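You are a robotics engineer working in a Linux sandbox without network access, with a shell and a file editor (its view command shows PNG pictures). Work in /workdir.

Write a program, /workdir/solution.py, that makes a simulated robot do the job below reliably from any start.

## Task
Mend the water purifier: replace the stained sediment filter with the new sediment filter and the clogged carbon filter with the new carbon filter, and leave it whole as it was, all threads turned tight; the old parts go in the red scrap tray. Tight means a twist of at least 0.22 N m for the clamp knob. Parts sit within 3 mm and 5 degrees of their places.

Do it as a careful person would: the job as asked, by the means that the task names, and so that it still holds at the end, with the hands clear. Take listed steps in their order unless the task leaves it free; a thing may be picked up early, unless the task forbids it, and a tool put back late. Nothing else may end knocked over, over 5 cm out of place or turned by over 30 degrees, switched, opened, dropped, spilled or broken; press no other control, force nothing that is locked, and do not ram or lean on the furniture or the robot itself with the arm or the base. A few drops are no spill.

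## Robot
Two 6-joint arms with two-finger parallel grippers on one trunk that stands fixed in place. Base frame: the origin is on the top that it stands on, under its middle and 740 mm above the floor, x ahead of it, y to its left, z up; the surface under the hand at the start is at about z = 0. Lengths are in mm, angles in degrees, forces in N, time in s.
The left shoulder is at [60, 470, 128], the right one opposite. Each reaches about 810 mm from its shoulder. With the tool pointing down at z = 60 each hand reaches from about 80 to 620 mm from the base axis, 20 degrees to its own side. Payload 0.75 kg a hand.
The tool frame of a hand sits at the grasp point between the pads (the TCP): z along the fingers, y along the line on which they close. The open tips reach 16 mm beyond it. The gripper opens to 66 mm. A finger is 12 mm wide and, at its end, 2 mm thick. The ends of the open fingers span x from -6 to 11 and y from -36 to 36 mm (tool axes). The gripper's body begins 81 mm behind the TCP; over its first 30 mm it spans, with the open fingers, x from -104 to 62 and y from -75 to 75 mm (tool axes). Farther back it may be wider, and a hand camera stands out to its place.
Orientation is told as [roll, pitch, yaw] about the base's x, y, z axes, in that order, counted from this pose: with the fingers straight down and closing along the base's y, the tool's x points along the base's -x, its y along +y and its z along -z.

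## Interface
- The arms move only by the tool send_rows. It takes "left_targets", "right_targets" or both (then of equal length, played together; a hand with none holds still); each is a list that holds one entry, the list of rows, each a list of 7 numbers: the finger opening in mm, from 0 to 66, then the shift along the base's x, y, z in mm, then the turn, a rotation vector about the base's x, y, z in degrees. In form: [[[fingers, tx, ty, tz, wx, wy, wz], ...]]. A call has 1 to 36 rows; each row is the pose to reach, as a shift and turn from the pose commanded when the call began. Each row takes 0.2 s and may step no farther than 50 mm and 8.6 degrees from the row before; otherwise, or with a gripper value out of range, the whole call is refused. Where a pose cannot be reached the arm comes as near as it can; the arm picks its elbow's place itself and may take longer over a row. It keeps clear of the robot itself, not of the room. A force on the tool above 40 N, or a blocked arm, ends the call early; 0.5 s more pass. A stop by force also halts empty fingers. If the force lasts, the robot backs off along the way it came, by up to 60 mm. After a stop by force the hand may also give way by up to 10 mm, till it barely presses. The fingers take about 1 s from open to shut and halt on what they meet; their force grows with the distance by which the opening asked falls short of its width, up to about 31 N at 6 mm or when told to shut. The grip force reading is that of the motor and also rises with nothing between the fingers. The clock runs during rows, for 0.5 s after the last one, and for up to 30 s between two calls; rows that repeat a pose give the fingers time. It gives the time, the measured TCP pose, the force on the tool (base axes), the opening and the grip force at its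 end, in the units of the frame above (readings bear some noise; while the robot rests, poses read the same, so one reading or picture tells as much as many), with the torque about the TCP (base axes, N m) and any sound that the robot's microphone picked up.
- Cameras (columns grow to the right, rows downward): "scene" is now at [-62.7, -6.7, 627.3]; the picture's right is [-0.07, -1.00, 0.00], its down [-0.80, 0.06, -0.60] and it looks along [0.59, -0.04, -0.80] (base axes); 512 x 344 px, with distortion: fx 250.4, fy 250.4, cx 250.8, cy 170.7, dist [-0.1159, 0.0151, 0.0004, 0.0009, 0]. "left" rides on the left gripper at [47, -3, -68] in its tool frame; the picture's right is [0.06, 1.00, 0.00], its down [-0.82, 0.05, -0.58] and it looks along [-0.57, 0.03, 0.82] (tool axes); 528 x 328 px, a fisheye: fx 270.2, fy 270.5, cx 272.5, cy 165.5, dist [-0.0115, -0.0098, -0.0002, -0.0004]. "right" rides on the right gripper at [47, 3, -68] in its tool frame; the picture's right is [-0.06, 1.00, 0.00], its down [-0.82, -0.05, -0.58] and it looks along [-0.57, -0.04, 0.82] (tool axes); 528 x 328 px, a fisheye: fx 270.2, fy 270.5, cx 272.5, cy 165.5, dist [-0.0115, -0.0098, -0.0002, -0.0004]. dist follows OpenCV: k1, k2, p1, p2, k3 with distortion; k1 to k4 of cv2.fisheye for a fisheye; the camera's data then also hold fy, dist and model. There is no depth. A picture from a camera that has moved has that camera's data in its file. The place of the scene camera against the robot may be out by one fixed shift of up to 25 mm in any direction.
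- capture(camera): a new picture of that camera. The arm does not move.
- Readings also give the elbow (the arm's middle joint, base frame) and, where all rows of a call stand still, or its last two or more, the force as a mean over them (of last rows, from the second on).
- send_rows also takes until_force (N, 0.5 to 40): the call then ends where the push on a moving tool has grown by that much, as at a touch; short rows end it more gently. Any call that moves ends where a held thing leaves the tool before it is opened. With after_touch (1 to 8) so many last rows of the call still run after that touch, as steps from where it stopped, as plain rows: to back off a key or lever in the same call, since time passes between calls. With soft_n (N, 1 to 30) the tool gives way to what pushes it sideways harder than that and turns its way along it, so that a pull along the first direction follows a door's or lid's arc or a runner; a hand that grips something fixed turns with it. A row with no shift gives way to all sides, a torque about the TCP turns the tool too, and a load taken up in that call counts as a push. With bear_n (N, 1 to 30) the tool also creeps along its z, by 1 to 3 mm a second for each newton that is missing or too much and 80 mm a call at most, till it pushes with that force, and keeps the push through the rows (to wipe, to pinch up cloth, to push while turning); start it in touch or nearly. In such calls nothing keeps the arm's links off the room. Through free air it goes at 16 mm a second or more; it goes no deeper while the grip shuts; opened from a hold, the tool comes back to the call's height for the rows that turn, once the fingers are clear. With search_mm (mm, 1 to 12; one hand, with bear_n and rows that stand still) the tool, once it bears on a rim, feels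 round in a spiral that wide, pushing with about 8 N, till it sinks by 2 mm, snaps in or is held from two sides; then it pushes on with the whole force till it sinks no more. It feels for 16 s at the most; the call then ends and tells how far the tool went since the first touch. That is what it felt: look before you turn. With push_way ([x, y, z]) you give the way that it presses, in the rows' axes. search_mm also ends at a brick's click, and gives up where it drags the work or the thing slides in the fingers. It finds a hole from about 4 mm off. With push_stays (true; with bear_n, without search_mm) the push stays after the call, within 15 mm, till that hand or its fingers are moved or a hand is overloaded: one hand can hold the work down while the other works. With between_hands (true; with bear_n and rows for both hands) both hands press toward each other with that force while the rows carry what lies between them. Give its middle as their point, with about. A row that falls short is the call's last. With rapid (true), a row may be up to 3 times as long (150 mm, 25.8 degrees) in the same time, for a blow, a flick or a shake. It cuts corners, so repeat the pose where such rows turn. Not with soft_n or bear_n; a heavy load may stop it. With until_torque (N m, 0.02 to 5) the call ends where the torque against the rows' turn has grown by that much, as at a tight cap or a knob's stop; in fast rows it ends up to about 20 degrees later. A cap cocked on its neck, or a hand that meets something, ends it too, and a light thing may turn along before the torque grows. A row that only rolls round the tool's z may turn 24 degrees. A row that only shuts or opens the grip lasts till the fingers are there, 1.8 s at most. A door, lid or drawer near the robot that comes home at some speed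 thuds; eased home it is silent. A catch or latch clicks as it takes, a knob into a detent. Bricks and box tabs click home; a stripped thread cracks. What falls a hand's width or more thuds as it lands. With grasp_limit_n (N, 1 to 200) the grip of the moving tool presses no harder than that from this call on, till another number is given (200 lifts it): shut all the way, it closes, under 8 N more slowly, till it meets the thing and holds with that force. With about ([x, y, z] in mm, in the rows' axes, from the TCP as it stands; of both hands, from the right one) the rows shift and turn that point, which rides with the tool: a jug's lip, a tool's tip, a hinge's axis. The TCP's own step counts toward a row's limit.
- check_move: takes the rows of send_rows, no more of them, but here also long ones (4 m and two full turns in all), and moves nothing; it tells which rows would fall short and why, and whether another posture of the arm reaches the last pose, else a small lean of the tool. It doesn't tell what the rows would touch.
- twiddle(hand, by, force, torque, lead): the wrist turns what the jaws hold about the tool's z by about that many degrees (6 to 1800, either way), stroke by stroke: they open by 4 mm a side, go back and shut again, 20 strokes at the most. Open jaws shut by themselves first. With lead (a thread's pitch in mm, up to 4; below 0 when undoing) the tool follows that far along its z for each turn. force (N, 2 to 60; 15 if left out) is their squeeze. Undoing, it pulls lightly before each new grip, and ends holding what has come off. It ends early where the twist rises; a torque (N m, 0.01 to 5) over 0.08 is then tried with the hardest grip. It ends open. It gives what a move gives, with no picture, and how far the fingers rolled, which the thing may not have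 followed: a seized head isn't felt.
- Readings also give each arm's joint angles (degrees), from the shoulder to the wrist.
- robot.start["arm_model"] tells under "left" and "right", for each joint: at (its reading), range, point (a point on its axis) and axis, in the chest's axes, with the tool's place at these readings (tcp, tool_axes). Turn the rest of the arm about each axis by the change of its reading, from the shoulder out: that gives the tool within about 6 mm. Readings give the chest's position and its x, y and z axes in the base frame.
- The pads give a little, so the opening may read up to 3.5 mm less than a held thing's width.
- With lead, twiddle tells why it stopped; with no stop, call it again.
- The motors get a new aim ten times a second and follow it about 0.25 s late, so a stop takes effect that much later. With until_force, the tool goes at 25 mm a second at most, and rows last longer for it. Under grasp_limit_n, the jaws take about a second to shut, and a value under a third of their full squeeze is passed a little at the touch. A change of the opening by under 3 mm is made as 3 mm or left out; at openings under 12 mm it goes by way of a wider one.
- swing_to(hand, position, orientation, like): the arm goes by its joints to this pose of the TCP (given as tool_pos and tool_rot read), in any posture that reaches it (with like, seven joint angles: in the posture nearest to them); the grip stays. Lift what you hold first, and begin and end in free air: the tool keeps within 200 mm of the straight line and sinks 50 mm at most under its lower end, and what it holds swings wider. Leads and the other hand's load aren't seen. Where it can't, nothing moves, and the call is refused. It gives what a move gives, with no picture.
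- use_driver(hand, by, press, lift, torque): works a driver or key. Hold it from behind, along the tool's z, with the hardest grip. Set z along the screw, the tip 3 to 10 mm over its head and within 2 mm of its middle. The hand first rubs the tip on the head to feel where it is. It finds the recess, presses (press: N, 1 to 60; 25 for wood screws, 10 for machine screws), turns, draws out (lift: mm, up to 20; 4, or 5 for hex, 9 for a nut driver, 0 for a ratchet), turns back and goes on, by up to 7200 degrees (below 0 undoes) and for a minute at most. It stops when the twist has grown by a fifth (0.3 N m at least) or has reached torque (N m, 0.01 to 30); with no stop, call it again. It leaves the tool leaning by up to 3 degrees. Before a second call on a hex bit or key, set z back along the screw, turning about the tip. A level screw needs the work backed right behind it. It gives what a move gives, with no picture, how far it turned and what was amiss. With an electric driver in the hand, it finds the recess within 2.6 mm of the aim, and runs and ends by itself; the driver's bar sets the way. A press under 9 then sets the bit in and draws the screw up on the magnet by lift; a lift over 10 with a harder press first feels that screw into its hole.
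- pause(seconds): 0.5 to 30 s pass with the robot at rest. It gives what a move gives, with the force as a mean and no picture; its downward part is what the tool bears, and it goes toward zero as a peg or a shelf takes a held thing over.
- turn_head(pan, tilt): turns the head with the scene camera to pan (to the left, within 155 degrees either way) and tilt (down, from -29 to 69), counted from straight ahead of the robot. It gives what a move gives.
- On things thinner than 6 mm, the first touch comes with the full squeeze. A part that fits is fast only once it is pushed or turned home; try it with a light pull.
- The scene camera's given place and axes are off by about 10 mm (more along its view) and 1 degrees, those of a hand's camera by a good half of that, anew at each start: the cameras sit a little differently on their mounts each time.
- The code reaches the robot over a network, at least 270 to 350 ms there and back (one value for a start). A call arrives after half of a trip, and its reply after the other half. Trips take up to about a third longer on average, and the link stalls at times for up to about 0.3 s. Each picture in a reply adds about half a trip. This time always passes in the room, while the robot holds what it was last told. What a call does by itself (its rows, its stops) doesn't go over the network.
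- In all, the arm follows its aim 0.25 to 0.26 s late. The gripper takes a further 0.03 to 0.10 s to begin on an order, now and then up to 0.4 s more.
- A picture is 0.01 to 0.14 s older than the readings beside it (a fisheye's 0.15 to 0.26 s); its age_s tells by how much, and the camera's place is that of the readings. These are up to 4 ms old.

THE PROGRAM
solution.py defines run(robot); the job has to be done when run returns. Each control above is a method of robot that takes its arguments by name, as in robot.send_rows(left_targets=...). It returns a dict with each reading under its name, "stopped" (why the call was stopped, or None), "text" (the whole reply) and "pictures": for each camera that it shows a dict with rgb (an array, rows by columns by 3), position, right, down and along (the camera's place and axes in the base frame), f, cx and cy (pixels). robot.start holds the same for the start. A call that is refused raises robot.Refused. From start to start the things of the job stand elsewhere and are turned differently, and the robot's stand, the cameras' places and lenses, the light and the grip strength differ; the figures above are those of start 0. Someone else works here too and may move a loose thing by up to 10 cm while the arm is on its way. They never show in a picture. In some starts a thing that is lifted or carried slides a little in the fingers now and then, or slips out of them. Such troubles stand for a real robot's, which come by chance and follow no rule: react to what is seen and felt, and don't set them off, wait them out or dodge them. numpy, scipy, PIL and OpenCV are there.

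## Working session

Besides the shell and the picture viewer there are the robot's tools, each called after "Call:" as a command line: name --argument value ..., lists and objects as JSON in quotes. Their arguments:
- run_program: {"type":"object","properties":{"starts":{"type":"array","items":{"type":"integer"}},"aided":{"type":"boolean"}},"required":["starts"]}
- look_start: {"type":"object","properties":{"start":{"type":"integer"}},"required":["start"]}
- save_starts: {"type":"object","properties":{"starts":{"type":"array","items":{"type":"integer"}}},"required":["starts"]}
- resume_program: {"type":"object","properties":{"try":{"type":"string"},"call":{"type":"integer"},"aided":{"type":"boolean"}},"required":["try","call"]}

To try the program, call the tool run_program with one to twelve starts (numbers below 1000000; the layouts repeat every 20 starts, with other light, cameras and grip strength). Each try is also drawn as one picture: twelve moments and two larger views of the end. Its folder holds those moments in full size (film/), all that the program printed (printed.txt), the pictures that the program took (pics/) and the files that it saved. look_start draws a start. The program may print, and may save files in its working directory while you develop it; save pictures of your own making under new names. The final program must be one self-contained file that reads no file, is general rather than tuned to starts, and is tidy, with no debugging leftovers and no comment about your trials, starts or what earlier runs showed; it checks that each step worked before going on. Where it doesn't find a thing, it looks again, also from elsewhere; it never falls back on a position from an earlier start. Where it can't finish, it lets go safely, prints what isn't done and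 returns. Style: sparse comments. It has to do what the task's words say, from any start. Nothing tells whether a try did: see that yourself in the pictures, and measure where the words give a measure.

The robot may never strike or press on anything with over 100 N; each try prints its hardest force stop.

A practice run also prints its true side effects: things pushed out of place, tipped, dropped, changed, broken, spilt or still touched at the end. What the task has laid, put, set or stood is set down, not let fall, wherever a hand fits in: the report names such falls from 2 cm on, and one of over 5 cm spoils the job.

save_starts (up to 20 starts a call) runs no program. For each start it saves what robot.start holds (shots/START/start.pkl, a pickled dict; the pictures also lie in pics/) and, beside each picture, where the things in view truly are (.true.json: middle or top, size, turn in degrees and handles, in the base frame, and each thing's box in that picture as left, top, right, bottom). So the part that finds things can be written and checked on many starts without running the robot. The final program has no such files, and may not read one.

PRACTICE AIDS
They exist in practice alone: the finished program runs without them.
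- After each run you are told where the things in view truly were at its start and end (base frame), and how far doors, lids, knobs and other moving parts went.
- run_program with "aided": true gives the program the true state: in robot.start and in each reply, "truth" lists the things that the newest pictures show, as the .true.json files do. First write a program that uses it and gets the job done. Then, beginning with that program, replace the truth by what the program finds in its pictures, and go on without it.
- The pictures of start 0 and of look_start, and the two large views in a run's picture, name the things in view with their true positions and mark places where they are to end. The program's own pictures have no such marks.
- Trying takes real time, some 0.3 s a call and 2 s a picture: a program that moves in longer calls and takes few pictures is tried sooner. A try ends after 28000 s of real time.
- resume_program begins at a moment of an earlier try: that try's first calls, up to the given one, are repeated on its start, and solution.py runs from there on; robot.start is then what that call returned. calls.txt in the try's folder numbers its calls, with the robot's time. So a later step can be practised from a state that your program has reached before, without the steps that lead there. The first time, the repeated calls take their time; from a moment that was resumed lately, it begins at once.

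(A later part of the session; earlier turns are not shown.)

```bash
cd /workdir; cat dev/p4_parts.py dev/p5_hand.py
```

```text
# ---------------------------------------------------------------- the parts

def circle(radius, z, n=8):
    return Cylinder(radius, z, z).rim(z, n)[0]


def square(half, z):
    return np.array([[x, y, z] for x in (-half, 0, half) for y in (-half, 0, half) if x or y], float)


def ring(radius, z):
    return Cylinder(radius, z, z, edges='top', solid=False)


def filter_model(tint):
    spots = np.vstack([circle(5, 100, 4), circle(12, 100), *(circle(22, z, 5) for z in (35, 60))])
    return Model([Cylinder(22, 3, 97, edges='side foot back'), Cylinder(19.5, 0, 100, edges='top'), ring(22, 76), ring(22, 86)],
                 [(tint, spots)], 0, [ring(19.5, 0), ring(22, 14), ring(22, 24)])


def tray_model(tint, height):
    spots = np.vstack([square(30, 4), square(58, 4), Box(70, 0, height - 3).corners()[1::2]])
    return Model([Box(75, 0, height, edges='top', solid=False, chamfer=16)], [(tint, spots)], 90)


SOCKETS = {'sediment': np.array([-38.0, -38, 26]), 'carbon': np.array([38.0, -38, 26]),
           'membrane': np.array([38.0, 38, 26]), 'mineral': np.array([-38.0, 38, 26])}
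COVER = Model([Box(75, 0, 56.5), Cylinder(17, 63, 76.25, edges='top side')],
              [('blue', np.vstack([circle(4, 78, 4), circle(11, 78, 12)])),
               ('white', np.vstack([square(35, 56.5), square(66, 56.5), square(75, 28), square(35, 0), square(70, 0)]))], 90, hollow=True)
COVER_OUTLINE = Model([Box(74.6, 0, 53.5, edges='back side foot')], [], 90)
HEAD = Model([Box(70, 7, 13, edges='top foot'), Cylinder(20.5, 13, 33), ring(4.6, 33),
              *(Cylinder(27.75, 0, 7, at[:2], '', False) for at in SOCKETS.values())],
             [('grey', np.vstack([circle(14, 33, 4), *(square(half, z) for half in (45, 64) for z in (7, 13))]))], 90,
             [ring(4.6, 7), *(Cylinder(radius, 0, 7, at[:2], edges, False) for at in SOCKETS.values()
                              for radius, edges in ((27.75, 'front'), (23, 'back')))])
KNOB = Model([Cylinder(18, 4, 21, edges='top side'), ring(4.2, 21), Cylinder(11, 0, 4, edges='')],
             [('dark', np.vstack([circle(7, 21, 5), circle(13, 21, 10), circle(18, 12), circle(14, 4)]))], 0,
             [ring(18, 4), ring(4.2, 0), Cylinder(11, 0, 4, edges='front')])

HEAD_SEAT, KNOB_SEAT, COVER_SEAT = Z * 119, Z * 152, Z * 125
PITCH, THREAD, SWEEP, TWIST = 1.25, 7.5, 330.0, 0.3
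STROKE = PITCH * SWEEP / 360
BASE = Box(74.5, 0, 26, edges='top', chamfer=8)
TAP, TAP_ON_ANY_SIDE = Box((32, 14), 0, 125, (100, 0), '', False), [Box(half, 0, 125, (0, 0), '', False) for half in ((132, 14), (14, 132))]
ROD = Cylinder(4, 26, 164.5, edges='top side')
CLOSED_BODY = Model([BASE, *TAP_ON_ANY_SIDE, ROD, Box(56, 26, 126, edges='')], [('white', square(69, 26))], 90)
STRIPPED_BODY = Model([*CLOSED_BODY.shapes[:-1], *(Cylinder(22, 26, 126, at[:2], 'top') for at in SOCKETS.values())],
                      CLOSED_BODY.spots, 90)
OPEN_BODY = Model([BASE, TAP, ROD, *(Cylinder(27.75, 26, 37.5, at[:2], edges='top') for at in SOCKETS.values())],
                  [('white', square(69, 26))], 360)
OPEN_BODY = OPEN_BODY.joined(filter_model('green'), SOCKETS['membrane']).joined(filter_model('pink'), SOCKETS['mineral'])

ROBOT = [Cylinder(55, 0, 45), Cylinder(32, 0, 700), *(Cylinder(72, 0, 700, at[:2]) for at in SHOULDER.values())]
ROBOT_FEET = [ROBOT[0], *(Cylinder(80, 0, 100, at[:2]) for at in SHOULDER.values())]
PAD = np.array([2.5, 0, 13])


def off_robot(points):
    return np.min([np.maximum(shape.gap(points), points[..., 2] - shape.z1).min(-1) for shape in ROBOT], 0)


def holding(point, yaw, tilt):
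    """The tool pose with the pads at a point."""
    return pose(point, pointing(yaw, tilt)) @ pose(-PAD)


YAWS = np.arange(0, 360, 15)
TURNS = np.array([upright(0, 0, 0, yaw) for yaw in YAWS])
HOLDS = np.array([[holding((0, 0, 0), yaw, tilt) for tilt in range(-40, 53, 4)] for yaw in YAWS])


class Grip:
    """Tool poses, in a thing's frame, that put the pads where it is width across. Drawn back by over, the hand is clear.

    The grip suits a thing that leans by about lean.
    """

    def __init__(self, holds, width, over, lean=0):
        self.holds, self.width, self.over, self.lean = holds, width, over, lean
        self.opening = np.clip(width + 20, 40, 66)


def under_grip(point, width, over, tilt):
    """A grip from below that closes toward the thing's axis: on any of four sides or, on the axis, any way round."""
    across = [upright(*point, heading(point) + way) @ FLIP for way in (90, -90)]
    holds = np.array([holding((0, 0, 0), 0, lean) for lean in steps(tilt, 4)])
    turns = TURNS[::6] if any(point[:2]) else TURNS[:12]
    return Grip(np.array([turn @ T @ holds for turn in turns for T in across]), width, over, 180)


SIDE_GRIP = Grip(np.array([[holding(Z * 42, yaw, tilt) for tilt in range(74, 111, 4)] for yaw in range(-30, 31, 10)]), 44, 22, 90)


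class Thing:
    """Something on the table. The pads take it at the height contact; depth frees it from its seat.

    When it is astray it may lean by about one of leans, and the grip fallen may be the only one left.
    """

    def __init__(self, name, own, contact=0, width=0, depth=0, leans=(0, 28, 90), fallen=SIDE_GRIP):
        self.name, self.own, self.contact, self.depth, self.leans = name, own, contact, depth, leans
        self.top, self.fallen = Grip(pose(Z * contact) @ HOLDS, width, own.height - contact), fallen
        self.pose, self.astray = upright(300, 0), False
        self.parts, self.views, self.missed = {}, {}, []

    @property
    def model(self):
        if self.astray:
            return self.own.whole()
        return functools.reduce(lambda model, part: model.joined(part.own, self.parts[part][:3, 3]), self.parts, self.own)

    @property
    def summit(self):
        return self.model.summit(self.pose)


# ---------------------------------------------------------------- the hands

LENS = np.array([47.0, 0, -68])
SIGHT = rot(-Y * 22) @ Z
SLACK = 12.0
AWKWARD = 60.0
MEETING = np.array([260.0, 0, 330])


class Trouble(Exception):
    pass


def jaws(opening):
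    return np.array([(x, side * (opening / 2 + y), 16 - back) for back in range(0, 90, 14) for side in (1, -1)
                     for x in (-3 - 0.36 * back, 10 + 0.18 * back) for y in (0, min(3 + back / 2, 42))])


def hull(opening):
    """Points on the outside of the fingers, the gripper's body and the camera, in the tool frame."""
    body = itertools.product(np.linspace(-104, 62, 7), np.linspace(-75, 75, 7), [-81])
    return np.array([*jaws(opening), *body, *itertools.product((35, 66), (-20, 0, 20), [-60])])


class Hand:
    """One arm. Its pose is the reading, corrected by what its camera has shown of level things."""

    def __init__(self, robot, name, readings):
        self.robot, self.name, self.readings = robot, name, readings
        self.side = 1 if name == 'left' else -1
        self.opening = 66.0
        self.held, self.grip, self.grasp = None, None, np.eye(4)
        self.skew = np.eye(3)
        self.rise = 0.0
        self.aim = DOWN if norm(rotvec(DOWN @ self.reading[:3, :3].T)) < 3 else self.reading[:3, :3]
        self.mount = inv(Picture(robot.start['pictures'][name]).pose) @ self.reading

    def read(self, key):
        return np.asarray(self.readings[f'{self.name}_{key}'], float)

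    def call(self, control, **arguments):
        reply = getattr(self.robot, control)(**arguments)
        self.readings.update(reply)
        return reply

    @property
    def reading(self):
        return pose(self.read('tool_pos'), Rotation.from_euler('xyz', self.read('tool_rot'), degrees=True).as_matrix() @ DOWN)

    @property
    def width(self):
        return float(self.read('gripper_width'))

    @property
    def spin(self):
        """The wrist's roll about the tool's z."""
        return -self.side * self.read('joint angles')[6]

    @property
    def outside(self):
        """Points on the hand and its load, in the tool frame."""
        load = [shape.corners() * [share, share, 1] for shape in self.held.own.shapes for share in (1, 0.6, 0.2)]
        return np.vstack([hull(self.width), apply(self.grasp, np.vstack(load))])

    def about_wrist(self, T, skew, rise):
        wrist = T[:3, 3] - T[:3, 2] * WRIST_TO_TCP
        swing = rot(Z * bearing(self.name, wrist))
        R = swing @ skew @ swing.T @ T[:3, :3]
        return pose(wrist + R[:, 2] * WRIST_TO_TCP + Z * rise, R)

    @property
    def pose(self):
        return self.about_wrist(self.reading, self.skew, self.rise)

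    def level(self, seen, height):
        """Correct the pose by a level thing at a known height, seen at this pose in the tool frame."""
        T = self.reading
        swing = rot(Z * bearing(self.name, T[:3, 3] - T[:3, 2] * WRIST_TO_TCP))
        self.skew = swing.T @ align((T @ seen)[:3, 2], Z) @ swing
        self.rise += height - (self.pose @ seen)[2, 3]

    def send(self, path, **options):
        """Play tool poses as rows. The command keeps the lead that it now has over the reading."""
        now = self.reading
        swing = rot(Z * bearing(self.name, now[:3, 3]))
        lead = swing.T @ self.aim @ now[:3, :3].T @ swing
        rows, aims = [], []
        for T in path:
            T = self.about_wrist(T, self.skew.T, -self.rise)
            swing = rot(Z * bearing(self.name, T[:3, 3]))
            aims.append(swing @ lead @ swing.T @ T[:3, :3])
            turn = rotvec(aims[-1] @ self.aim.T)
            if rows and norm(turn) > 1 and norm(turn - rows[-1][4:]) > 180:
                turn = turn - 360 * unit(turn)
            rows.append([self.opening, *(T[:3, 3] - now[:3, 3]), *turn])
        reply = self.call('send_rows', **{f'{self.name}_targets': [np.round(rows, 3).tolist()]}, **options)
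        short = re.search(r'out of reach.*?row (\d+)', reply['text'])
        now, aim = self.reading, aims[int(short[1]) - 1 if short else -1]
        if 'now the measured' in (reply['stopped'] or ''):
            aim = now[:3, :3]
        elif reply['stopped'] or norm(rotvec(aim @ now[:3, :3].T)) > 4:
            aim = swing @ lead @ swing.T @ now[:3, :3]
        self.aim = aim
        if self.held and ('left the tool' in (reply['stopped'] or '') or self.width < max(self.grip.width - 12, 2.5)):
            thing, self.held = self.held, None
            thing.pose, thing.astray = self.pose @ self.grasp, True
            raise Trouble(f'the {thing.name} slipped out of the fingers')
        return reply

    def roll(self, target, by, climb=0.0, rate=20.0, **options):
        """Turn about the tool's own axis, starting from the pose target."""
        n = int(np.ceil(abs(by) / rate))
        shares = [*(np.arange(1, n + 1) / n), 1.0]
        return self.send([shifted(target, Z * climb * s) @ pose(R=rot(Z * by * s)) for s in shares], **options)

    def way(self, stations, step):
        """Rows through these poses, slower at both ends."""
        legs = list(zip([self.pose, *stations], stations))
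        turn = lambda A, B: 5 * max(norm(difference(between(self.name, A, B, s), between(self.name, A, B, s + 0.2))[3:]) for s in (0, 0.8))
        marks = np.cumsum([0] + [max(norm(B[:3, 3] - A[:3, 3]) / step, turn(A, B) / 7, 0.01) for A, B in legs])
        n = int(np.ceil(1.3 * marks[-1]))
        shares = np.arange(1, n + 1) / n
        places = np.interp(shares - 0.3 * np.sin(2 * np.pi * shares) / (2 * np.pi), marks / marks[-1], range(len(marks)))
        return [between(self.name, *legs[int(at)], at % 1) for at in np.minimum(places, len(legs) - 1e-6)]

    def shaken(self, path, sizes):
        """The path with each joint shaken a little, which frees it from its friction."""
        shakes = np.outer(sizes * (-1) ** np.arange(len(path)), [1, 1, -1, 1, -1, 1])
        angles = [joints(self.name, T) for T in path]
        return [T @ inv(tool_at(self.name, q)) @ tool_at(self.name, q + shake) for T, q, shake in zip(path, angles, shakes)]

    def go(self, target, step=25.0, shake=False, via=()):
        path = self.way([*via, target], step) + (self.shaken([target] * 12, np.linspace(0.9, 0.1, 12)) if shake else []) + [target]
        while path:
            if self.send(path[:36])['stopped']:
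                raise Trouble(f'the {self.name} hand met something')
            if norm((self.pose - path[:36][-1])[:3, 3]) > 70:
                raise Trouble(f'the {self.name} hand cannot reach so far')
            path = self.way(path[36:37], step) + path[37:] if path[36:] else []

    def settle(self, target, within, tries, step=25.0):
        for _ in range(tries):
            off = target[:3, 3] - self.pose[:3, 3]
            if norm(off * [1, 1, 0.25]) < within and norm(difference(self.pose, target)[3:]) < within:
                break
            self.go(shifted(target, -Z * np.clip(0.25 * off[2], -2, 2)), step, shake=True)

    def fingers(self, opening):
        self.opening = float(opening)
        return self.send([self.pose] * 3)

    def release(self):
        grip, self.held, self.grip = self.grip, None, None
        self.fingers(grip.opening)
        self.go(self.pose @ pose(-Z * (grip.over + 25)), 8)

    def reachable(self, T):
        """The pose, drawn back toward the shoulder as far as the arm's span and its wrist ask."""
        back = -(rot(Z * bearing(self.name, T[:3, 3])) @ X)
        for _ in range(60):
            if slack(self.name, T) > SLACK / 2 and joints(self.name, T)[4] < JOINT_RANGE[1][4]:
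                break
            T = shifted(T, 5 * back)
        return T

    def travel(self, target, height):
        """Up to a safe height, across, and down to the target."""
        start = self.pose
        for T in (shifted(T, Z * max(height - T[2, 3], 0)) for T in (start, target)):
            if min(norm(difference(T, end)) for end in (start, target)) > 8:
                self.go(self.reachable(T), 32)
        self.go(target, 32 if target[2, 3] > height - 8 else 20)

    def tilt_for(self, point, yaw):
        """The least tilt with which the pads reach a point."""
        for tilt in range(50):
            if slack(self.name, holding(point, yaw, tilt)) > SLACK:
                return tilt
        return 90

    def viewpoint(self, point, distance):
        for tilt in range(0 if norm((point - SHOULDER[self.name])[:2]) > 190 else -24, 60, 2):
            R = pointing(bearing(self.name, point), tilt)
            T = pose(point - R @ (LENS + distance * SIGHT), R)
            if slack(self.name, T) > SLACK:
                break
        return T

    def picture(self):
        picture = Picture(self.robot.capture(camera=self.name)['pictures'][self.name])
        hide_fingers(picture, self.mount, self.width)
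        return picture

    def calibrate(self):
        picture = Picture(self.robot.capture(camera=self.name)['pictures'][self.name])
        self.mount, share = find_fingers(picture, inv(picture.pose) @ self.reading, self.width)
        return share

    def measure(self, picture, thing, guess, radius, lift, turn):
        model, camera = thing.model, self.mount @ inv(self.pose)
        if not thing.astray:
            return locate(picture, model, camera, guess, radius, lift, turn, 4 if model.period and not self.held else 1.5)
        middle = apply(guess, model.middle)
        facing = turned(align(Z, inv(camera)[:3, 3] - middle), middle)
        return locate(picture, model, camera @ facing, inv(facing) @ guess, radius, lift, turn, 1.5 if model.squat else 8)

    def look(self, thing, radius=12, lift=6, turn=4, picture=None):
        """Measure a thing near its last place. Tells whether it is there."""
        picture = picture or self.picture()
        if self.held:
            hide_shapes(picture, self.held.own.shapes, self.mount @ self.grasp)
        T, share, tint = self.measure(picture, thing, thing.pose, radius, lift, turn)
        seen = inv(self.mount) @ T
        enough = 0.68 if tint < 0.45 else 0.38 if thing.astray and radius < 20 else 0.5
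        found = share > enough and (thing.astray or lean_of(self.pose @ seen) < 8)
        if found and thing.astray:
            self.rise += thing.own.sunk(self.pose @ seen)
            thing.pose = self.pose @ seen
        elif found:
            self.adopt(thing, seen)
        return found

    def adopt(self, thing, seen):
        """Note where a standing thing is, given its pose in the tool frame."""
        self.level(seen, thing.pose[2, 3])
        T = self.pose @ seen
        thing.pose = upright(*T[:3, 3], yaw_of(T))
        thing.views[self.name] = thing.pose, self.skew, self.rise

    def recall(self, thing):
        """Take up again what this hand last measured at a thing."""
        if self.name in thing.views:
            thing.pose, self.skew, self.rise = thing.views[self.name]

    def inspect(self, picture=None):
        """Measure how the held thing sits in the fingers. Tells whether it could be seen."""
        picture = picture or self.picture()
        model = self.held.own
        spread = [5, 5, 8, 6, 6, 6 if model.period else 0.01]
        for swings, enough in (((0, -4, 4), 0.45), ((-9, 9, -14, 14, -19, 19), 0.55)):
            guesses = [self.mount @ pose(Z * slid) @ turned(rot(Y * swing), PAD) @ self.grasp for slid in (0, 5) for swing in swings]
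            T, share, _ = max((refine(picture, model.edges, guess, guess, spread) for guess in guesses), key=lambda fit: fit[1])
            if share > enough:
                self.grasp = inv(self.mount) @ T
                return True
        return False
```

```bash
cd /workdir; cat dev/p6_a_search.py dev/p6_job.py
```

```text
# ---------------------------------------------------------------- stray things

class Lead(collections.namedtuple('Lead', 'pose credit support doubt')):
    """How a stray thing may lie. The credit sums all pictures; the support is that of the best close one."""

    @property
    def worth(self):
        return self.credit + self.support - self.doubt


class Search:
    def __init__(self, table, thing):
        self.table, self.thing, self.model, self.lost = table, thing, thing.model, thing.summit
        self.views, self.leads = [], []

    def masked(self, picture, camera):
        """The picture with only the tints of the bare table, and with only those of the purifier's top."""
        low, top = copy.copy(picture), copy.copy(picture)
        hide_shapes(low, ROBOT_FEET, camera)
        for other in self.table.standing:
            hide_shapes(low, [shape for shape in other.model.shapes if shape.solid and shape.z1 > 10], camera @ other.pose)
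        hide_shapes(top, [Box(2.8 * self.model.radius, 132, 132 + self.model.height)], camera @ self.table.purifier.pose)
        return [picture.altered(tints=np.where(shown, picture.tints, UNKNOWN)) for shown in (low.clear, ~top.clear)]

    def doubt(self, T):
        """Grows if the thing would lie inside a solid, hang in the air, have gone far, or be where it was missed."""
        ground = lambda points: np.max([top * (gap == 0) for gap, top in self.table.gaps(points, solid=True)], 0)
        points, summit = apply(T, np.vstack([points for _, points in self.model.spots])), self.model.summit(T)
        buried = (points[:, 2] < ground(points) - 12) | (off_robot(points[:, None]) < -12)
        afloat = np.clip((apply(T, self.model.corners)[:, 2].min() - ground(summit) - 20) / 25, 0, 1)
        missed = sum(norm(summit - place) < 45 for place in self.thing.missed)
        return buried.mean() + afloat + max(norm((summit - self.lost)[:2]) - 150, 0) / 1000 + missed / 2

    def weigh(self, view, T, radius):
        camera, low, high = view
        picture = high if apply(T, self.model.corners)[:, 2].min() > 90 else low
        if radius:
            T = sweep(coarse(picture, self.model, camera @ T), self.model, camera, T, radius, 0, 0, 1)[0][1]
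        T, credit = appraise(picture, self.model, camera @ T)
        T = self.model.levelled(inv(camera) @ T)
        return Lead(T, credit, max(credit * picture.fisheye, 0), self.doubt(T))

    def guesses(self, view, place, radius, lift):
        """Rough poses that suit a view: on the table round a place, and on the purifier."""
        camera, low, high = view
        model, seat = self.model, (self.table.purifier.pose @ self.table.seats[self.thing])[:3, 3]
        grounds = [(low, place * [1, 1, 0], radius, lift, self.thing.leans)]
        if norm((seat - place)[:2]) < radius + 60:
            grounds.append((high if seat[2] > 90 else low, seat, 90, 20, (0, 15) if model.period else self.thing.leans))
        for picture, foot, radius, lift, leans in grounds:
            for lean in leans:
                T, turn = model.stance(foot, lean), 90 if lean == 90 and not model.period else 180
                small = coarse(suited(picture, model, camera @ T), model, camera @ T, 18 if model.squat else 24)
                yield from (guess for _, guess in sweep(small, model, camera, T, radius, lift, turn, 3))

    def best(self, leads, count):
        """The best leads, but only a few for any one place."""
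        kept = []
        for lead in sorted(leads, key=lambda lead: -lead.worth):
            if sum(norm(self.model.summit(lead.pose) - self.model.summit(other.pose)) < 45 for other in kept) < 4:
                kept.append(lead)
        return kept[:count]

    def add(self, picture, camera, place, radius, lift):
        view, leads = (camera, *self.masked(picture, camera)), []
        for old in self.leads:
            new = self.weigh(view, old.pose, 25)
            leads.append((new if new.credit - new.doubt > old.support - old.doubt else old)._replace(credit=old.credit + new.credit))
        for new in self.best([self.weigh(view, T, 0) for T in self.guesses(view, place, radius, lift)], 7):
            leads.append(new._replace(credit=new.credit + sum(self.weigh(other, new.pose, 25).credit for other in self.views)))
        self.views.append(view)
        self.leads = self.best(leads, 12)

    def way_up(self, T):
        """A round thing looks much the same from both ends, and its plain top fits even where the sole is up."""
        credit = lambda end: max(self.weigh(view, end, 25).credit for view in self.views[2:]) - 0.06 * end[2, 2]
        return T if self.model.period else max(self.model.ends(T), key=credit)

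# ---------------------------------------------------------------- the table

class Table:
    """What stands where, and how the hands move things about."""

    def __init__(self, robot):
        self.robot = robot
        readings = dict(robot.start)
        self.hands = {name: Hand(robot, name, readings) for name in SHOULDER}
        self.purifier = Thing('purifier', CLOSED_BODY)
        self.standing, self.reserved, self.seats = [self.purifier], [], {}
        self.scene_shift, self.gaze, self.before = np.zeros(3), (0, 0), None

    # ------------------------------------------------------------ finding things

    def scene(self):
        picture = Picture(self.robot.capture(camera='scene')['pictures']['scene'])
        picture.pose = shifted(picture.pose, self.scene_shift)
        return picture

    def face(self, pan, tilt):
        if norm(np.subtract(self.gaze, (pan, tilt))) > 0.1:
            self.robot.turn_head(pan=float(pan), tilt=float(tilt))
            self.gaze = pan, tilt

    def spot(self, picture, thing, radius, lift=0):
        """Search the scene camera's picture for a thing. Gives its pose, or None."""
        T, share, tint = locate(picture, thing.model, inv(picture.pose), thing.pose, radius, lift, 180, 1)
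        if share < 0.45 or tint < 0.4:
            return None
        T, eye = picture.pose @ T, picture.pose[:3, 3]
        top = apply(T, Z * thing.model.height)
        level = eye + (top - eye) * (thing.pose[2, 3] + thing.model.height - eye[2]) / (top[2] - eye[2])
        turn = wrap(yaw_of(T) - yaw_of(thing.pose), thing.model.period or 1)
        thing.pose = upright(*level[:2], thing.pose[2, 3], yaw_of(thing.pose) + turn)
        thing.views = {}
        return T

    def find(self, thing, radius=130):
        """Look for a thing with the scene camera, from several directions if need be."""
        self.clear()
        pan = np.clip(heading(thing.pose[:2, 3] + [60, 0]), -70, 70)
        for turn, reach in ((None, radius), ((pan, 62), radius), ((pan / 2, 50), 480), ((35, 62), 480), ((-35, 62), 480)):
            if turn:
                self.face(*turn)
            if self.spot(self.scene(), thing, reach) is not None:
                return
        thing.astray = thing in self.seats
        raise Trouble(f'the {thing.name} is not to be seen')

    def view(self, hand, point, distance):
        """Bring a hand's camera over a point; farther off, if something is in the way."""
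        self.clear(hand)
        while self.room(apply(hand.viewpoint(point, distance), hull(66))) < self.leeway:
            distance += 15
        hand.opening = 66
        hand.travel(hand.viewpoint(point, distance), self.headroom(hand))

    def sight(self, hand, thing):
        """Go and look at a thing from some way off; find it anew if it is not there."""
        hand.recall(self.purifier if thing.astray else thing)
        for distance in (190, 230, 160, 190):
            expected = thing.summit
            self.view(hand, expected, distance + 0.8 * thing.own.radius * thing.astray)
            found = hand.look(thing, 55, 15, 8)
            if found and norm(thing.summit - expected) < 45:
                return
            if not found and not thing.astray:
                self.find(thing)
        thing.astray = thing in self.seats
        thing.missed.append(thing.summit)
        raise Trouble(f'the {hand.name} hand cannot make out the {thing.name}')

    def nearest(self, point):
        return min(self.hands.values(), key=lambda hand: norm(point - SHOULDER[hand.name]))

    def overview(self):
        self.clear()
        self.face(0, 62)
        return self.scene()

    def search(self, thing):
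        """Find a stray thing, however it lies. Look where the scene has changed, where it was lost and behind the purifier."""
        self.forget(thing)
        search, lost, purifier = Search(self, thing), thing.summit, self.purifier.pose[:3, 3]
        picture = self.overview()
        for view in (picture.changes(self.before or picture), picture):
            search.add(view, inv(picture.pose), lost, 460, 0)
        lost[2] = max(top * (gap < 1) for gap, top in self.gaps(lost)) + 30
        behind = purifier + 125 * unit((purifier - picture.pose[:3, 3]) * [1, 1, 0])
        visited = []
        for _ in range(6):
            first, *others = (thing.own.summit(lead.pose) for lead in search.leads)
            sure = search.leads[0].worth > 1.2 or search.leads[0].support - search.leads[0].doubt > 0.3
            points = [first] if sure else [first, lost, behind, *others]
            points = [point for point in points if all(norm(point - other) > 55 for other in visited)]
            if not points:
                break
            visited.append(points[0])
            hand = self.nearest(points[0])
            hand.recall(self.purifier)
            self.view(hand, points[0], 180 + thing.own.radius)
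            search.add(hand.picture(), hand.mount @ inv(hand.pose), points[0], 80, 22)
        leads = [lead for lead in search.leads if lead.support > 0 and lead.worth > 0.15]
        if not leads:
            raise Trouble(f'the {thing.name} is not to be found')
        T = search.way_up(leads[0].pose)
        thing.pose = shifted(T, Z * thing.own.sunk(T))

    # ------------------------------------------------------------ room

    @property
    def leeway(self):
        """How far to keep off the known things; a stray one may lie on them."""
        return 75 if any(thing.astray for thing in self.seats) else 25

    def headroom(self, hand):
        """The TCP's height at which the hand and its load pass over everything."""
        return (hand.grasp[2, 3] if hand.held else 16) + self.purifier.model.height + self.leeway

    def clear(self, but=None):
        for hand in self.hands.values():
            rest = np.array([250, hand.side * 400, 300])
            if hand is not but and norm(hand.pose[:3, 3] - rest) > 40:
                R = rot(-Z * bearing(hand.name, hand.pose[:3, 3])) @ hand.pose[:3, :3] if hand.held else DOWN
                hand.travel(pose(rest, rot(Z * bearing(hand.name, rest)) @ R), self.headroom(hand))

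    def gaps(self, points, but=None, solid=False):
        """For each solid on the table, the points' level distances from it and the height of its top."""
        for thing in self.standing:
            shapes = [(thing.pose, shape) for shape in thing.own.shapes if thing is not but]
            shapes += [(thing.pose @ at, shape) for part, at in thing.parts.items() if part is not but for shape in part.own.shapes]
            for T, shape in shapes:
                if shape.solid or not solid:
                    yield np.maximum(shape.gap(apply(inv(T), points)), 0), T[2, 3] + shape.z1

    def room(self, points, but=None):
        return np.min([np.hypot(gap, np.maximum(points[..., 2] - top, 0)).min(-1) for gap, top in self.gaps(points, but)], 0)

    def costs(self, hand, thing, tools):
        """How awkward it is to hold a thing in each of these tool poses. Over AWKWARD it cannot be done."""
        outside = hull(thing.top.opening)
        points = outside @ tools[:, :3, :3].transpose(0, 2, 1) + tools[:, None, :3, 3]
        room = np.minimum(self.room(points, thing), off_robot(points))
        angles = np.array([joints(hand.name, T) for T in tools])
        spin = np.abs([spin_of(hand.name, T) for T in tools])
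        lean = np.degrees(np.arccos(np.clip(-tools[:, 2, 2], -1, 1)))
        faults = [5 * (3 - room), 3 * (np.minimum(0.15 * norm(outside - PAD, axis=1), 12) - points[..., 2]).max(1),
                  np.maximum(JOINT_RANGE[0] - angles, angles - JOINT_RANGE[1]).max(1), lean - 55, (spin - 75) / 20,
                  [SLACK - slack(hand.name, shifted(T, Z * 30)) for T in tools]]
        return np.maximum(20 - room, 0) + 0.08 * spin + 0.4 * lean + 3 * np.maximum(faults, 0).sum(0)

    def hold_costs(self, hand, thing, place, grip=None):
        tools = place @ (grip or thing.top).holds
        return self.costs(hand, thing, tools.reshape(-1, 4, 4)).reshape(tools.shape[:2])

    def turn_costs(self, thing):
        """A round thing may be set down turned by any of TURNS; a square one by quarters, but rather not."""
        return np.where(YAWS % 90, np.inf, 6 * (YAWS > 0)) if thing.own.period else 0 * YAWS

    def choose(self, hand, thing, goal):
        """The best way to take a thing, as (cost, grip, tool pose in its frame): as it has fallen, or so as to suit a goal."""
        grip = thing.fallen if goal is None else thing.top
        costs = self.hold_costs(hand, thing, self.pose_of(thing), grip)
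        if goal is not None:
            there = self.hold_costs(hand, thing, goal)
            there = np.min([np.roll(there, -i, 0) + cost for i, cost in enumerate(self.turn_costs(thing))], 0)
            costs = 0.85 * np.maximum(costs, there) + 0.15 * np.minimum(costs, there)
        return costs.min(), grip, grip.holds[np.unravel_index(costs.argmin(), costs.shape)]

    def facing(self, hand, place):
        """The turn with which the held thing is best brought to a place."""
        return TURNS[np.argmin(self.costs(hand, hand.held, place @ TURNS @ inv(hand.grasp)) + self.turn_costs(hand.held))]

    def best_hand(self, thing, place):
        return min(self.hands.values(), key=lambda hand: self.hold_costs(hand, thing, place).min())

    def free_places(self, thing, hands):
        """Places on the table near the robot and in reach of these hands, and their merits; the roomiest first."""
        ways = circle(1, 0, 36)[:, :2]
        outlines = [apply(other.pose, other.own.corners) for other in self.standing + self.reserved if other is not thing]
        outlines += [shape.corners() for shape in ROBOT]
        bounds = [(outline[:, :2] @ ways.T).max(0) for outline in outlines]
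        places = np.array([(x, y) for x in range(20, 360, 10) for y in range(-400, 401, 10)], float)
        reach = np.array([norm(places - SHOULDER[hand.name][:2], axis=1) for hand in hands])
        strain = np.interp(reach, [120, 240, 560, 610, 900], [120, 0, 0, 12, 600]).sum(0) + 0.03 * places[:, 0]
        if len(set(hands)) > 1:
            strain += np.maximum(150 - norm(places, axis=1), 0)
        spans = [(apply(turn, thing.own.shapes[0].corners())[:, :2] @ ways.T).min(0) for turn in TURNS]
        room = np.array([np.min([(places @ ways.T + span - bound).max(1) for bound in bounds], 0) for span in spans])
        merits = np.minimum(room, (45 if thing.own.period else 60) + room / 10) - strain - 1000 * (room < 10)
        if room.max() < 10:
            raise Trouble(f'there is no room to put the {thing.name} down')
        ranks = np.unique(np.geomspace(1, 6000, 900).astype(int))
        turns, spots = np.unravel_index(np.argsort(-merits, None)[ranks], merits.shape)
        return np.array([upright(*places[i], 0, YAWS[k]) for k, i in zip(turns, spots)]), merits[turns, spots]

    def carry(self, hand, target):
        """Take the load to a tool pose, low over the table but clear of all that stands on it."""
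        start, outside = hand.pose, hand.outside
        shares = np.linspace(0, 1, 31)
        straight = np.array([between(hand.name, start, target, s) for s in shares])
        aside = unit(np.cross(Z, (target - start)[:3, 3]))
        routes = []
        for bulge in range(-180, 181, 30):
            way = straight.copy()
            way[:, :3, 3] = (way[:, :3, 3] + np.outer(np.sin(np.pi * shares), aside * bulge)) * [1, 1, 0]
            points = outside @ way[:, :3, :3].transpose(0, 2, 1) + way[:, None, :3, 3]
            ground = np.max([top * (gap < 20) for gap, top in self.gaps(points)], 0)
            floor = (ground + 20 - points[..., 2]).max(1)
            floor[[0, -1]] = np.maximum(floor[[0, -1]], [start[2, 3], target[2, 3]])
            run = np.cumsum([0, *norm(np.diff(way[:, :3, 3], axis=0), axis=1)])
            way[:, 2, 3] = (floor - 1.3 * np.abs(run[:, None] - run)).max(1)
            trespass = np.maximum(35 - off_robot(points), 0)
            trespass += np.maximum(way[:, 0, 3] - max(start[0, 3], target[0, 3]) - 15, 0) + np.maximum(-way[:, 0, 3], 0)
            trespass += [max(SLACK / 2 - slack(hand.name, T), 0) / 4 for T in way]
            routes.append((run[-1] * (100 + (way[:, 2, 3] + points[..., 2].min(1)).mean()) / 100 + 2 * trespass.sum(), way))
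        way = min(routes, key=lambda route: route[0])[1]
        hand.go(target, 30, via=[hand.reachable(T) for T in way])

    # ------------------------------------------------------------ taking and putting

    def host(self, thing):
        return next((other for other in self.standing if thing in other.parts), thing)

    def pose_of(self, thing):
        host = self.host(thing)
        return host.pose @ host.parts.get(thing, np.eye(4))

    def close_in(self, hand, thing, grip, hold):
        """Bring the open fingers round a thing, measuring on the way."""
        target = lambda: self.pose_of(thing) @ hold
        hand.grip, hand.opening = grip, grip.opening
        first = target() @ pose(-Z * (grip.over + 28))
        hand.go(first, 20, via=[hand.reachable(shifted(first, Z * np.clip(hand.pose[2, 3] - first[2, 3], 0, 60)))])
        for _ in range(4):
            if not hand.look(self.host(thing), 18, 8, 5):
                raise Trouble(f'the {thing.name} is not where it was seen')
            if grip.width < 15:  # a wall leaves the fingers room enough, and cannot be measured from nearer
                return hand.settle(target(), 2, 2, step=10)
            above = target() @ pose(-Z * (grip.over + 15))
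            if norm(difference(above, hand.pose)[:2]) < 2.5:
                break
            hand.settle(above, 1.5, 2)
        for _ in range(4):
            hand.settle(target(), 1.1, 3, step=8)
            if not hand.look(self.host(thing), 6, 4, 2):
                raise Trouble(f'the {thing.name} is not where it was seen')
            if norm((target() - hand.pose)[:2, 3]) < 2.4 and abs((target() - hand.pose)[2, 3]) < 4.4:
                return
        raise Trouble(f'the {hand.name} hand does not get to the {thing.name}')

    def seize(self, hand, thing, hold):
        hand.fingers(0)
        if abs(hand.width - hand.grip.width) > 4.5:
            raise Trouble(f'the fingers did not close on the {thing.name}')
        thing.pose = self.pose_of(thing)
        grasp = inv(hand.pose) @ thing.pose
        hand.held, hand.grasp = thing, shifted(grasp, -Y * apply(grasp @ hold, PAD)[1])
        self.forget(thing)
        thing.missed = []

    def forget(self, thing):
        self.host(thing).parts.pop(thing, None)
        self.standing = [other for other in self.standing if other is not thing]
        thing.views = {}

    def lift(self, hand, by):
        hand.go(shifted(hand.pose, Z * by), 7)

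    def set_down(self, hand, place):
        thing = hand.held
        self.carry(hand, shifted(place, Z * 30) @ inv(hand.grasp))
        hand.inspect()
        hand.go(shifted(place, Z * 16) @ inv(hand.grasp), 8)
        before, left = np.inf, self.bear(hand, place, 11)
        while before - left > 1.5 and left > -15:
            before, left = left, self.bear(hand, place, 6)
        if left > 15:
            raise Trouble(f'the {thing.name} does not come down')
        T = hand.pose @ hand.grasp
        hand.rise += place[2, 3] - T[2, 3]
        thing.pose, thing.astray = upright(*T[:2, 3], place[2, 3], yaw_of(T)), hand.grip is thing.fallen
        self.standing.append(thing)
        hand.release()
        hand.look(thing)

    def park(self, hand, *others):
        """Set the load down on a free place, where the other hands can reach it too."""
        places, merits = self.free_places(hand.held, [hand, *others])
        places = places @ hand.held.own.stance(np.zeros(3), hand.grip.lean)
        self.set_down(hand, places[np.argmax(merits - self.costs(hand, hand.held, places @ inv(hand.grasp)))])

    def pick(self, hand, thing, goal):
        """Take a thing up in a way that suits the place where it is to go."""
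        self.sight(hand, self.host(thing))
        cost, grip, hold = self.choose(hand, thing, goal)
        if cost > AWKWARD:
            raise Trouble(f'the {hand.name} hand has no way to take the {thing.name}')
        self.close_in(hand, thing, grip, hold)
        self.seize(hand, thing, hold)
        self.extract(hand)

    def extract(self, hand):
        """Lift the load clear of where it stands; a filter is also drawn out from among the others."""
        foot = (hand.pose @ hand.grasp - self.purifier.pose)[:3, 3]
        inside = norm(foot[:2]) < 70
        self.lift(hand, hand.held.depth if inside else 24)
        if inside and foot[2] < 70:
            hand.go(shifted(hand.pose, foot * [0.8, 0.8, 0]), 15)

    def put_aside(self, hand, thing, *others):
        self.pick(hand, thing, self.free_places(thing, [hand, *others])[0][0])
        self.park(hand, *others)

    def fetch(self, hand, thing, goal):
        """Get a thing into a hand that is to bring it to the goal. If it stands badly for that, it is moved first."""
        other = self.best_hand(thing, self.pose_of(thing))
        apart = max(self.hold_costs(other, thing, self.pose_of(thing)).min(), self.hold_costs(hand, thing, goal).min())
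        if self.choose(hand, thing, goal)[0] > min(apart + (14 if thing.own.period else 6), AWKWARD):
            self.put_aside(other, thing, hand)
        self.pick(hand, thing, goal)

    def bear(self, hand, seat, rows, force=3, stir=0.0, twist=0.0, **options):
        """Let the load sink onto what is under it, stirring and twisting it if asked. Gives its height over the seat."""
        start = hand.pose
        middle = (start @ hand.grasp)[:3, 3]
        path = []
        for i in range(rows):
            size = np.sin(np.pi * (i + 1) / rows)
            aside = rot(Z * 55 * i) @ X * stir * size
            path.append(shifted(turned(rot(Z * twist * size * np.sin(0.6 * i)), middle) @ start, aside))
        hand.send(path, bear_n=force, push_way=[0, 0, -1], **options)
        return (hand.pose @ hand.grasp)[2, 3] - seat[2, 3]

    def sink(self, hand, seat, rim):
        """Ease the load down into its seat. If it misses the way in, it stops rim above it. Tells whether it went home."""
        left = (hand.pose @ hand.grasp)[2, 3] - seat[2, 3]
        left, searched = self.bear(hand, seat, min(int(left / 2.2) + 3, 30)), False
        for _ in range(5):
            if left < min(rim / 2, 4):
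                return True
            before, left = left, self.bear(hand, seat, 20, 5, 2.5, 4 if left < 12 and hand.held.own.period else 0)
            if before - left < 1.5 and left > min(rim / 2, 4):
                if searched or left < rim - 4:
                    return False
                left, searched = self.bear(hand, seat, 3, 4, search_mm=6), True
                hand.send([hand.pose] * 6, soft_n=2)
        return False


    # ------------------------------------------------------------ mishaps

    def hand_over(self, giver):
        """Pass a thing that is held as it has fallen to the other hand, which takes it by its top. Gives that hand."""
        thing, taker = giver.held, self.hands[OTHER[giver.name]]
        if giver.grip is SIDE_GRIP:
            offer = pose(R=pointing(-90 * giver.side, 40))
        else:
            offer = pose(R=align(-Z, -giver.side * Y) @ DOWN)
            offer = pose(R=align((offer @ giver.grasp)[:3, 2], offer[:3, 2], 0.5)) @ offer
        self.carry(giver, shifted(offer, MEETING - apply(offer @ giver.grasp, thing.own.middle)))
        thing.pose = giver.pose @ giver.grasp
        target = holding(apply(thing.pose, Z * thing.contact), heading(-thing.pose[:3, 2]), 66)
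        hold = inv(thing.pose) @ target
        taker.recall(self.purifier)
        taker.go(target @ pose(-Z * 110))
        if not any(taker.look(thing, radius, 25, 15) for radius in (22, 55)):
            raise Trouble(f'the {taker.name} hand cannot make out the {thing.name}')
        self.close_in(taker, thing, thing.top, hold)
        self.seize(taker, thing, hold)
        giver.release()
        self.clear(taker)
        return taker

    def rescue(self, thing):
        """Stand a stray thing on a free place. A filter may stand on either end."""
        ends = thing.own.ends(thing.pose) if thing.fallen is SIDE_GRIP else [thing.pose]
        options = []
        for hand, thing.pose in itertools.product(self.hands.values(), ends):
            for goal in (self.free_places(thing, [hand])[0][0], None):
                options.append((self.choose(hand, thing, goal)[0], hand, thing.pose, goal))
        _, hand, thing.pose, goal = min(options, key=lambda option: option[0])
        self.pick(hand, thing, goal)
        self.park(self.hand_over(hand) if goal is None else hand)

    def free_hands(self):
        """Draw the empty hands back, and put down what the others hold."""
        for hand in sorted(self.hands.values(), key=lambda hand: bool(hand.held)):
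            if hand.held:
                self.extract(hand)
                self.park(hand)
            elif hand.grip:
                hand.release()
            self.clear(self.hands[OTHER[hand.name]])
```

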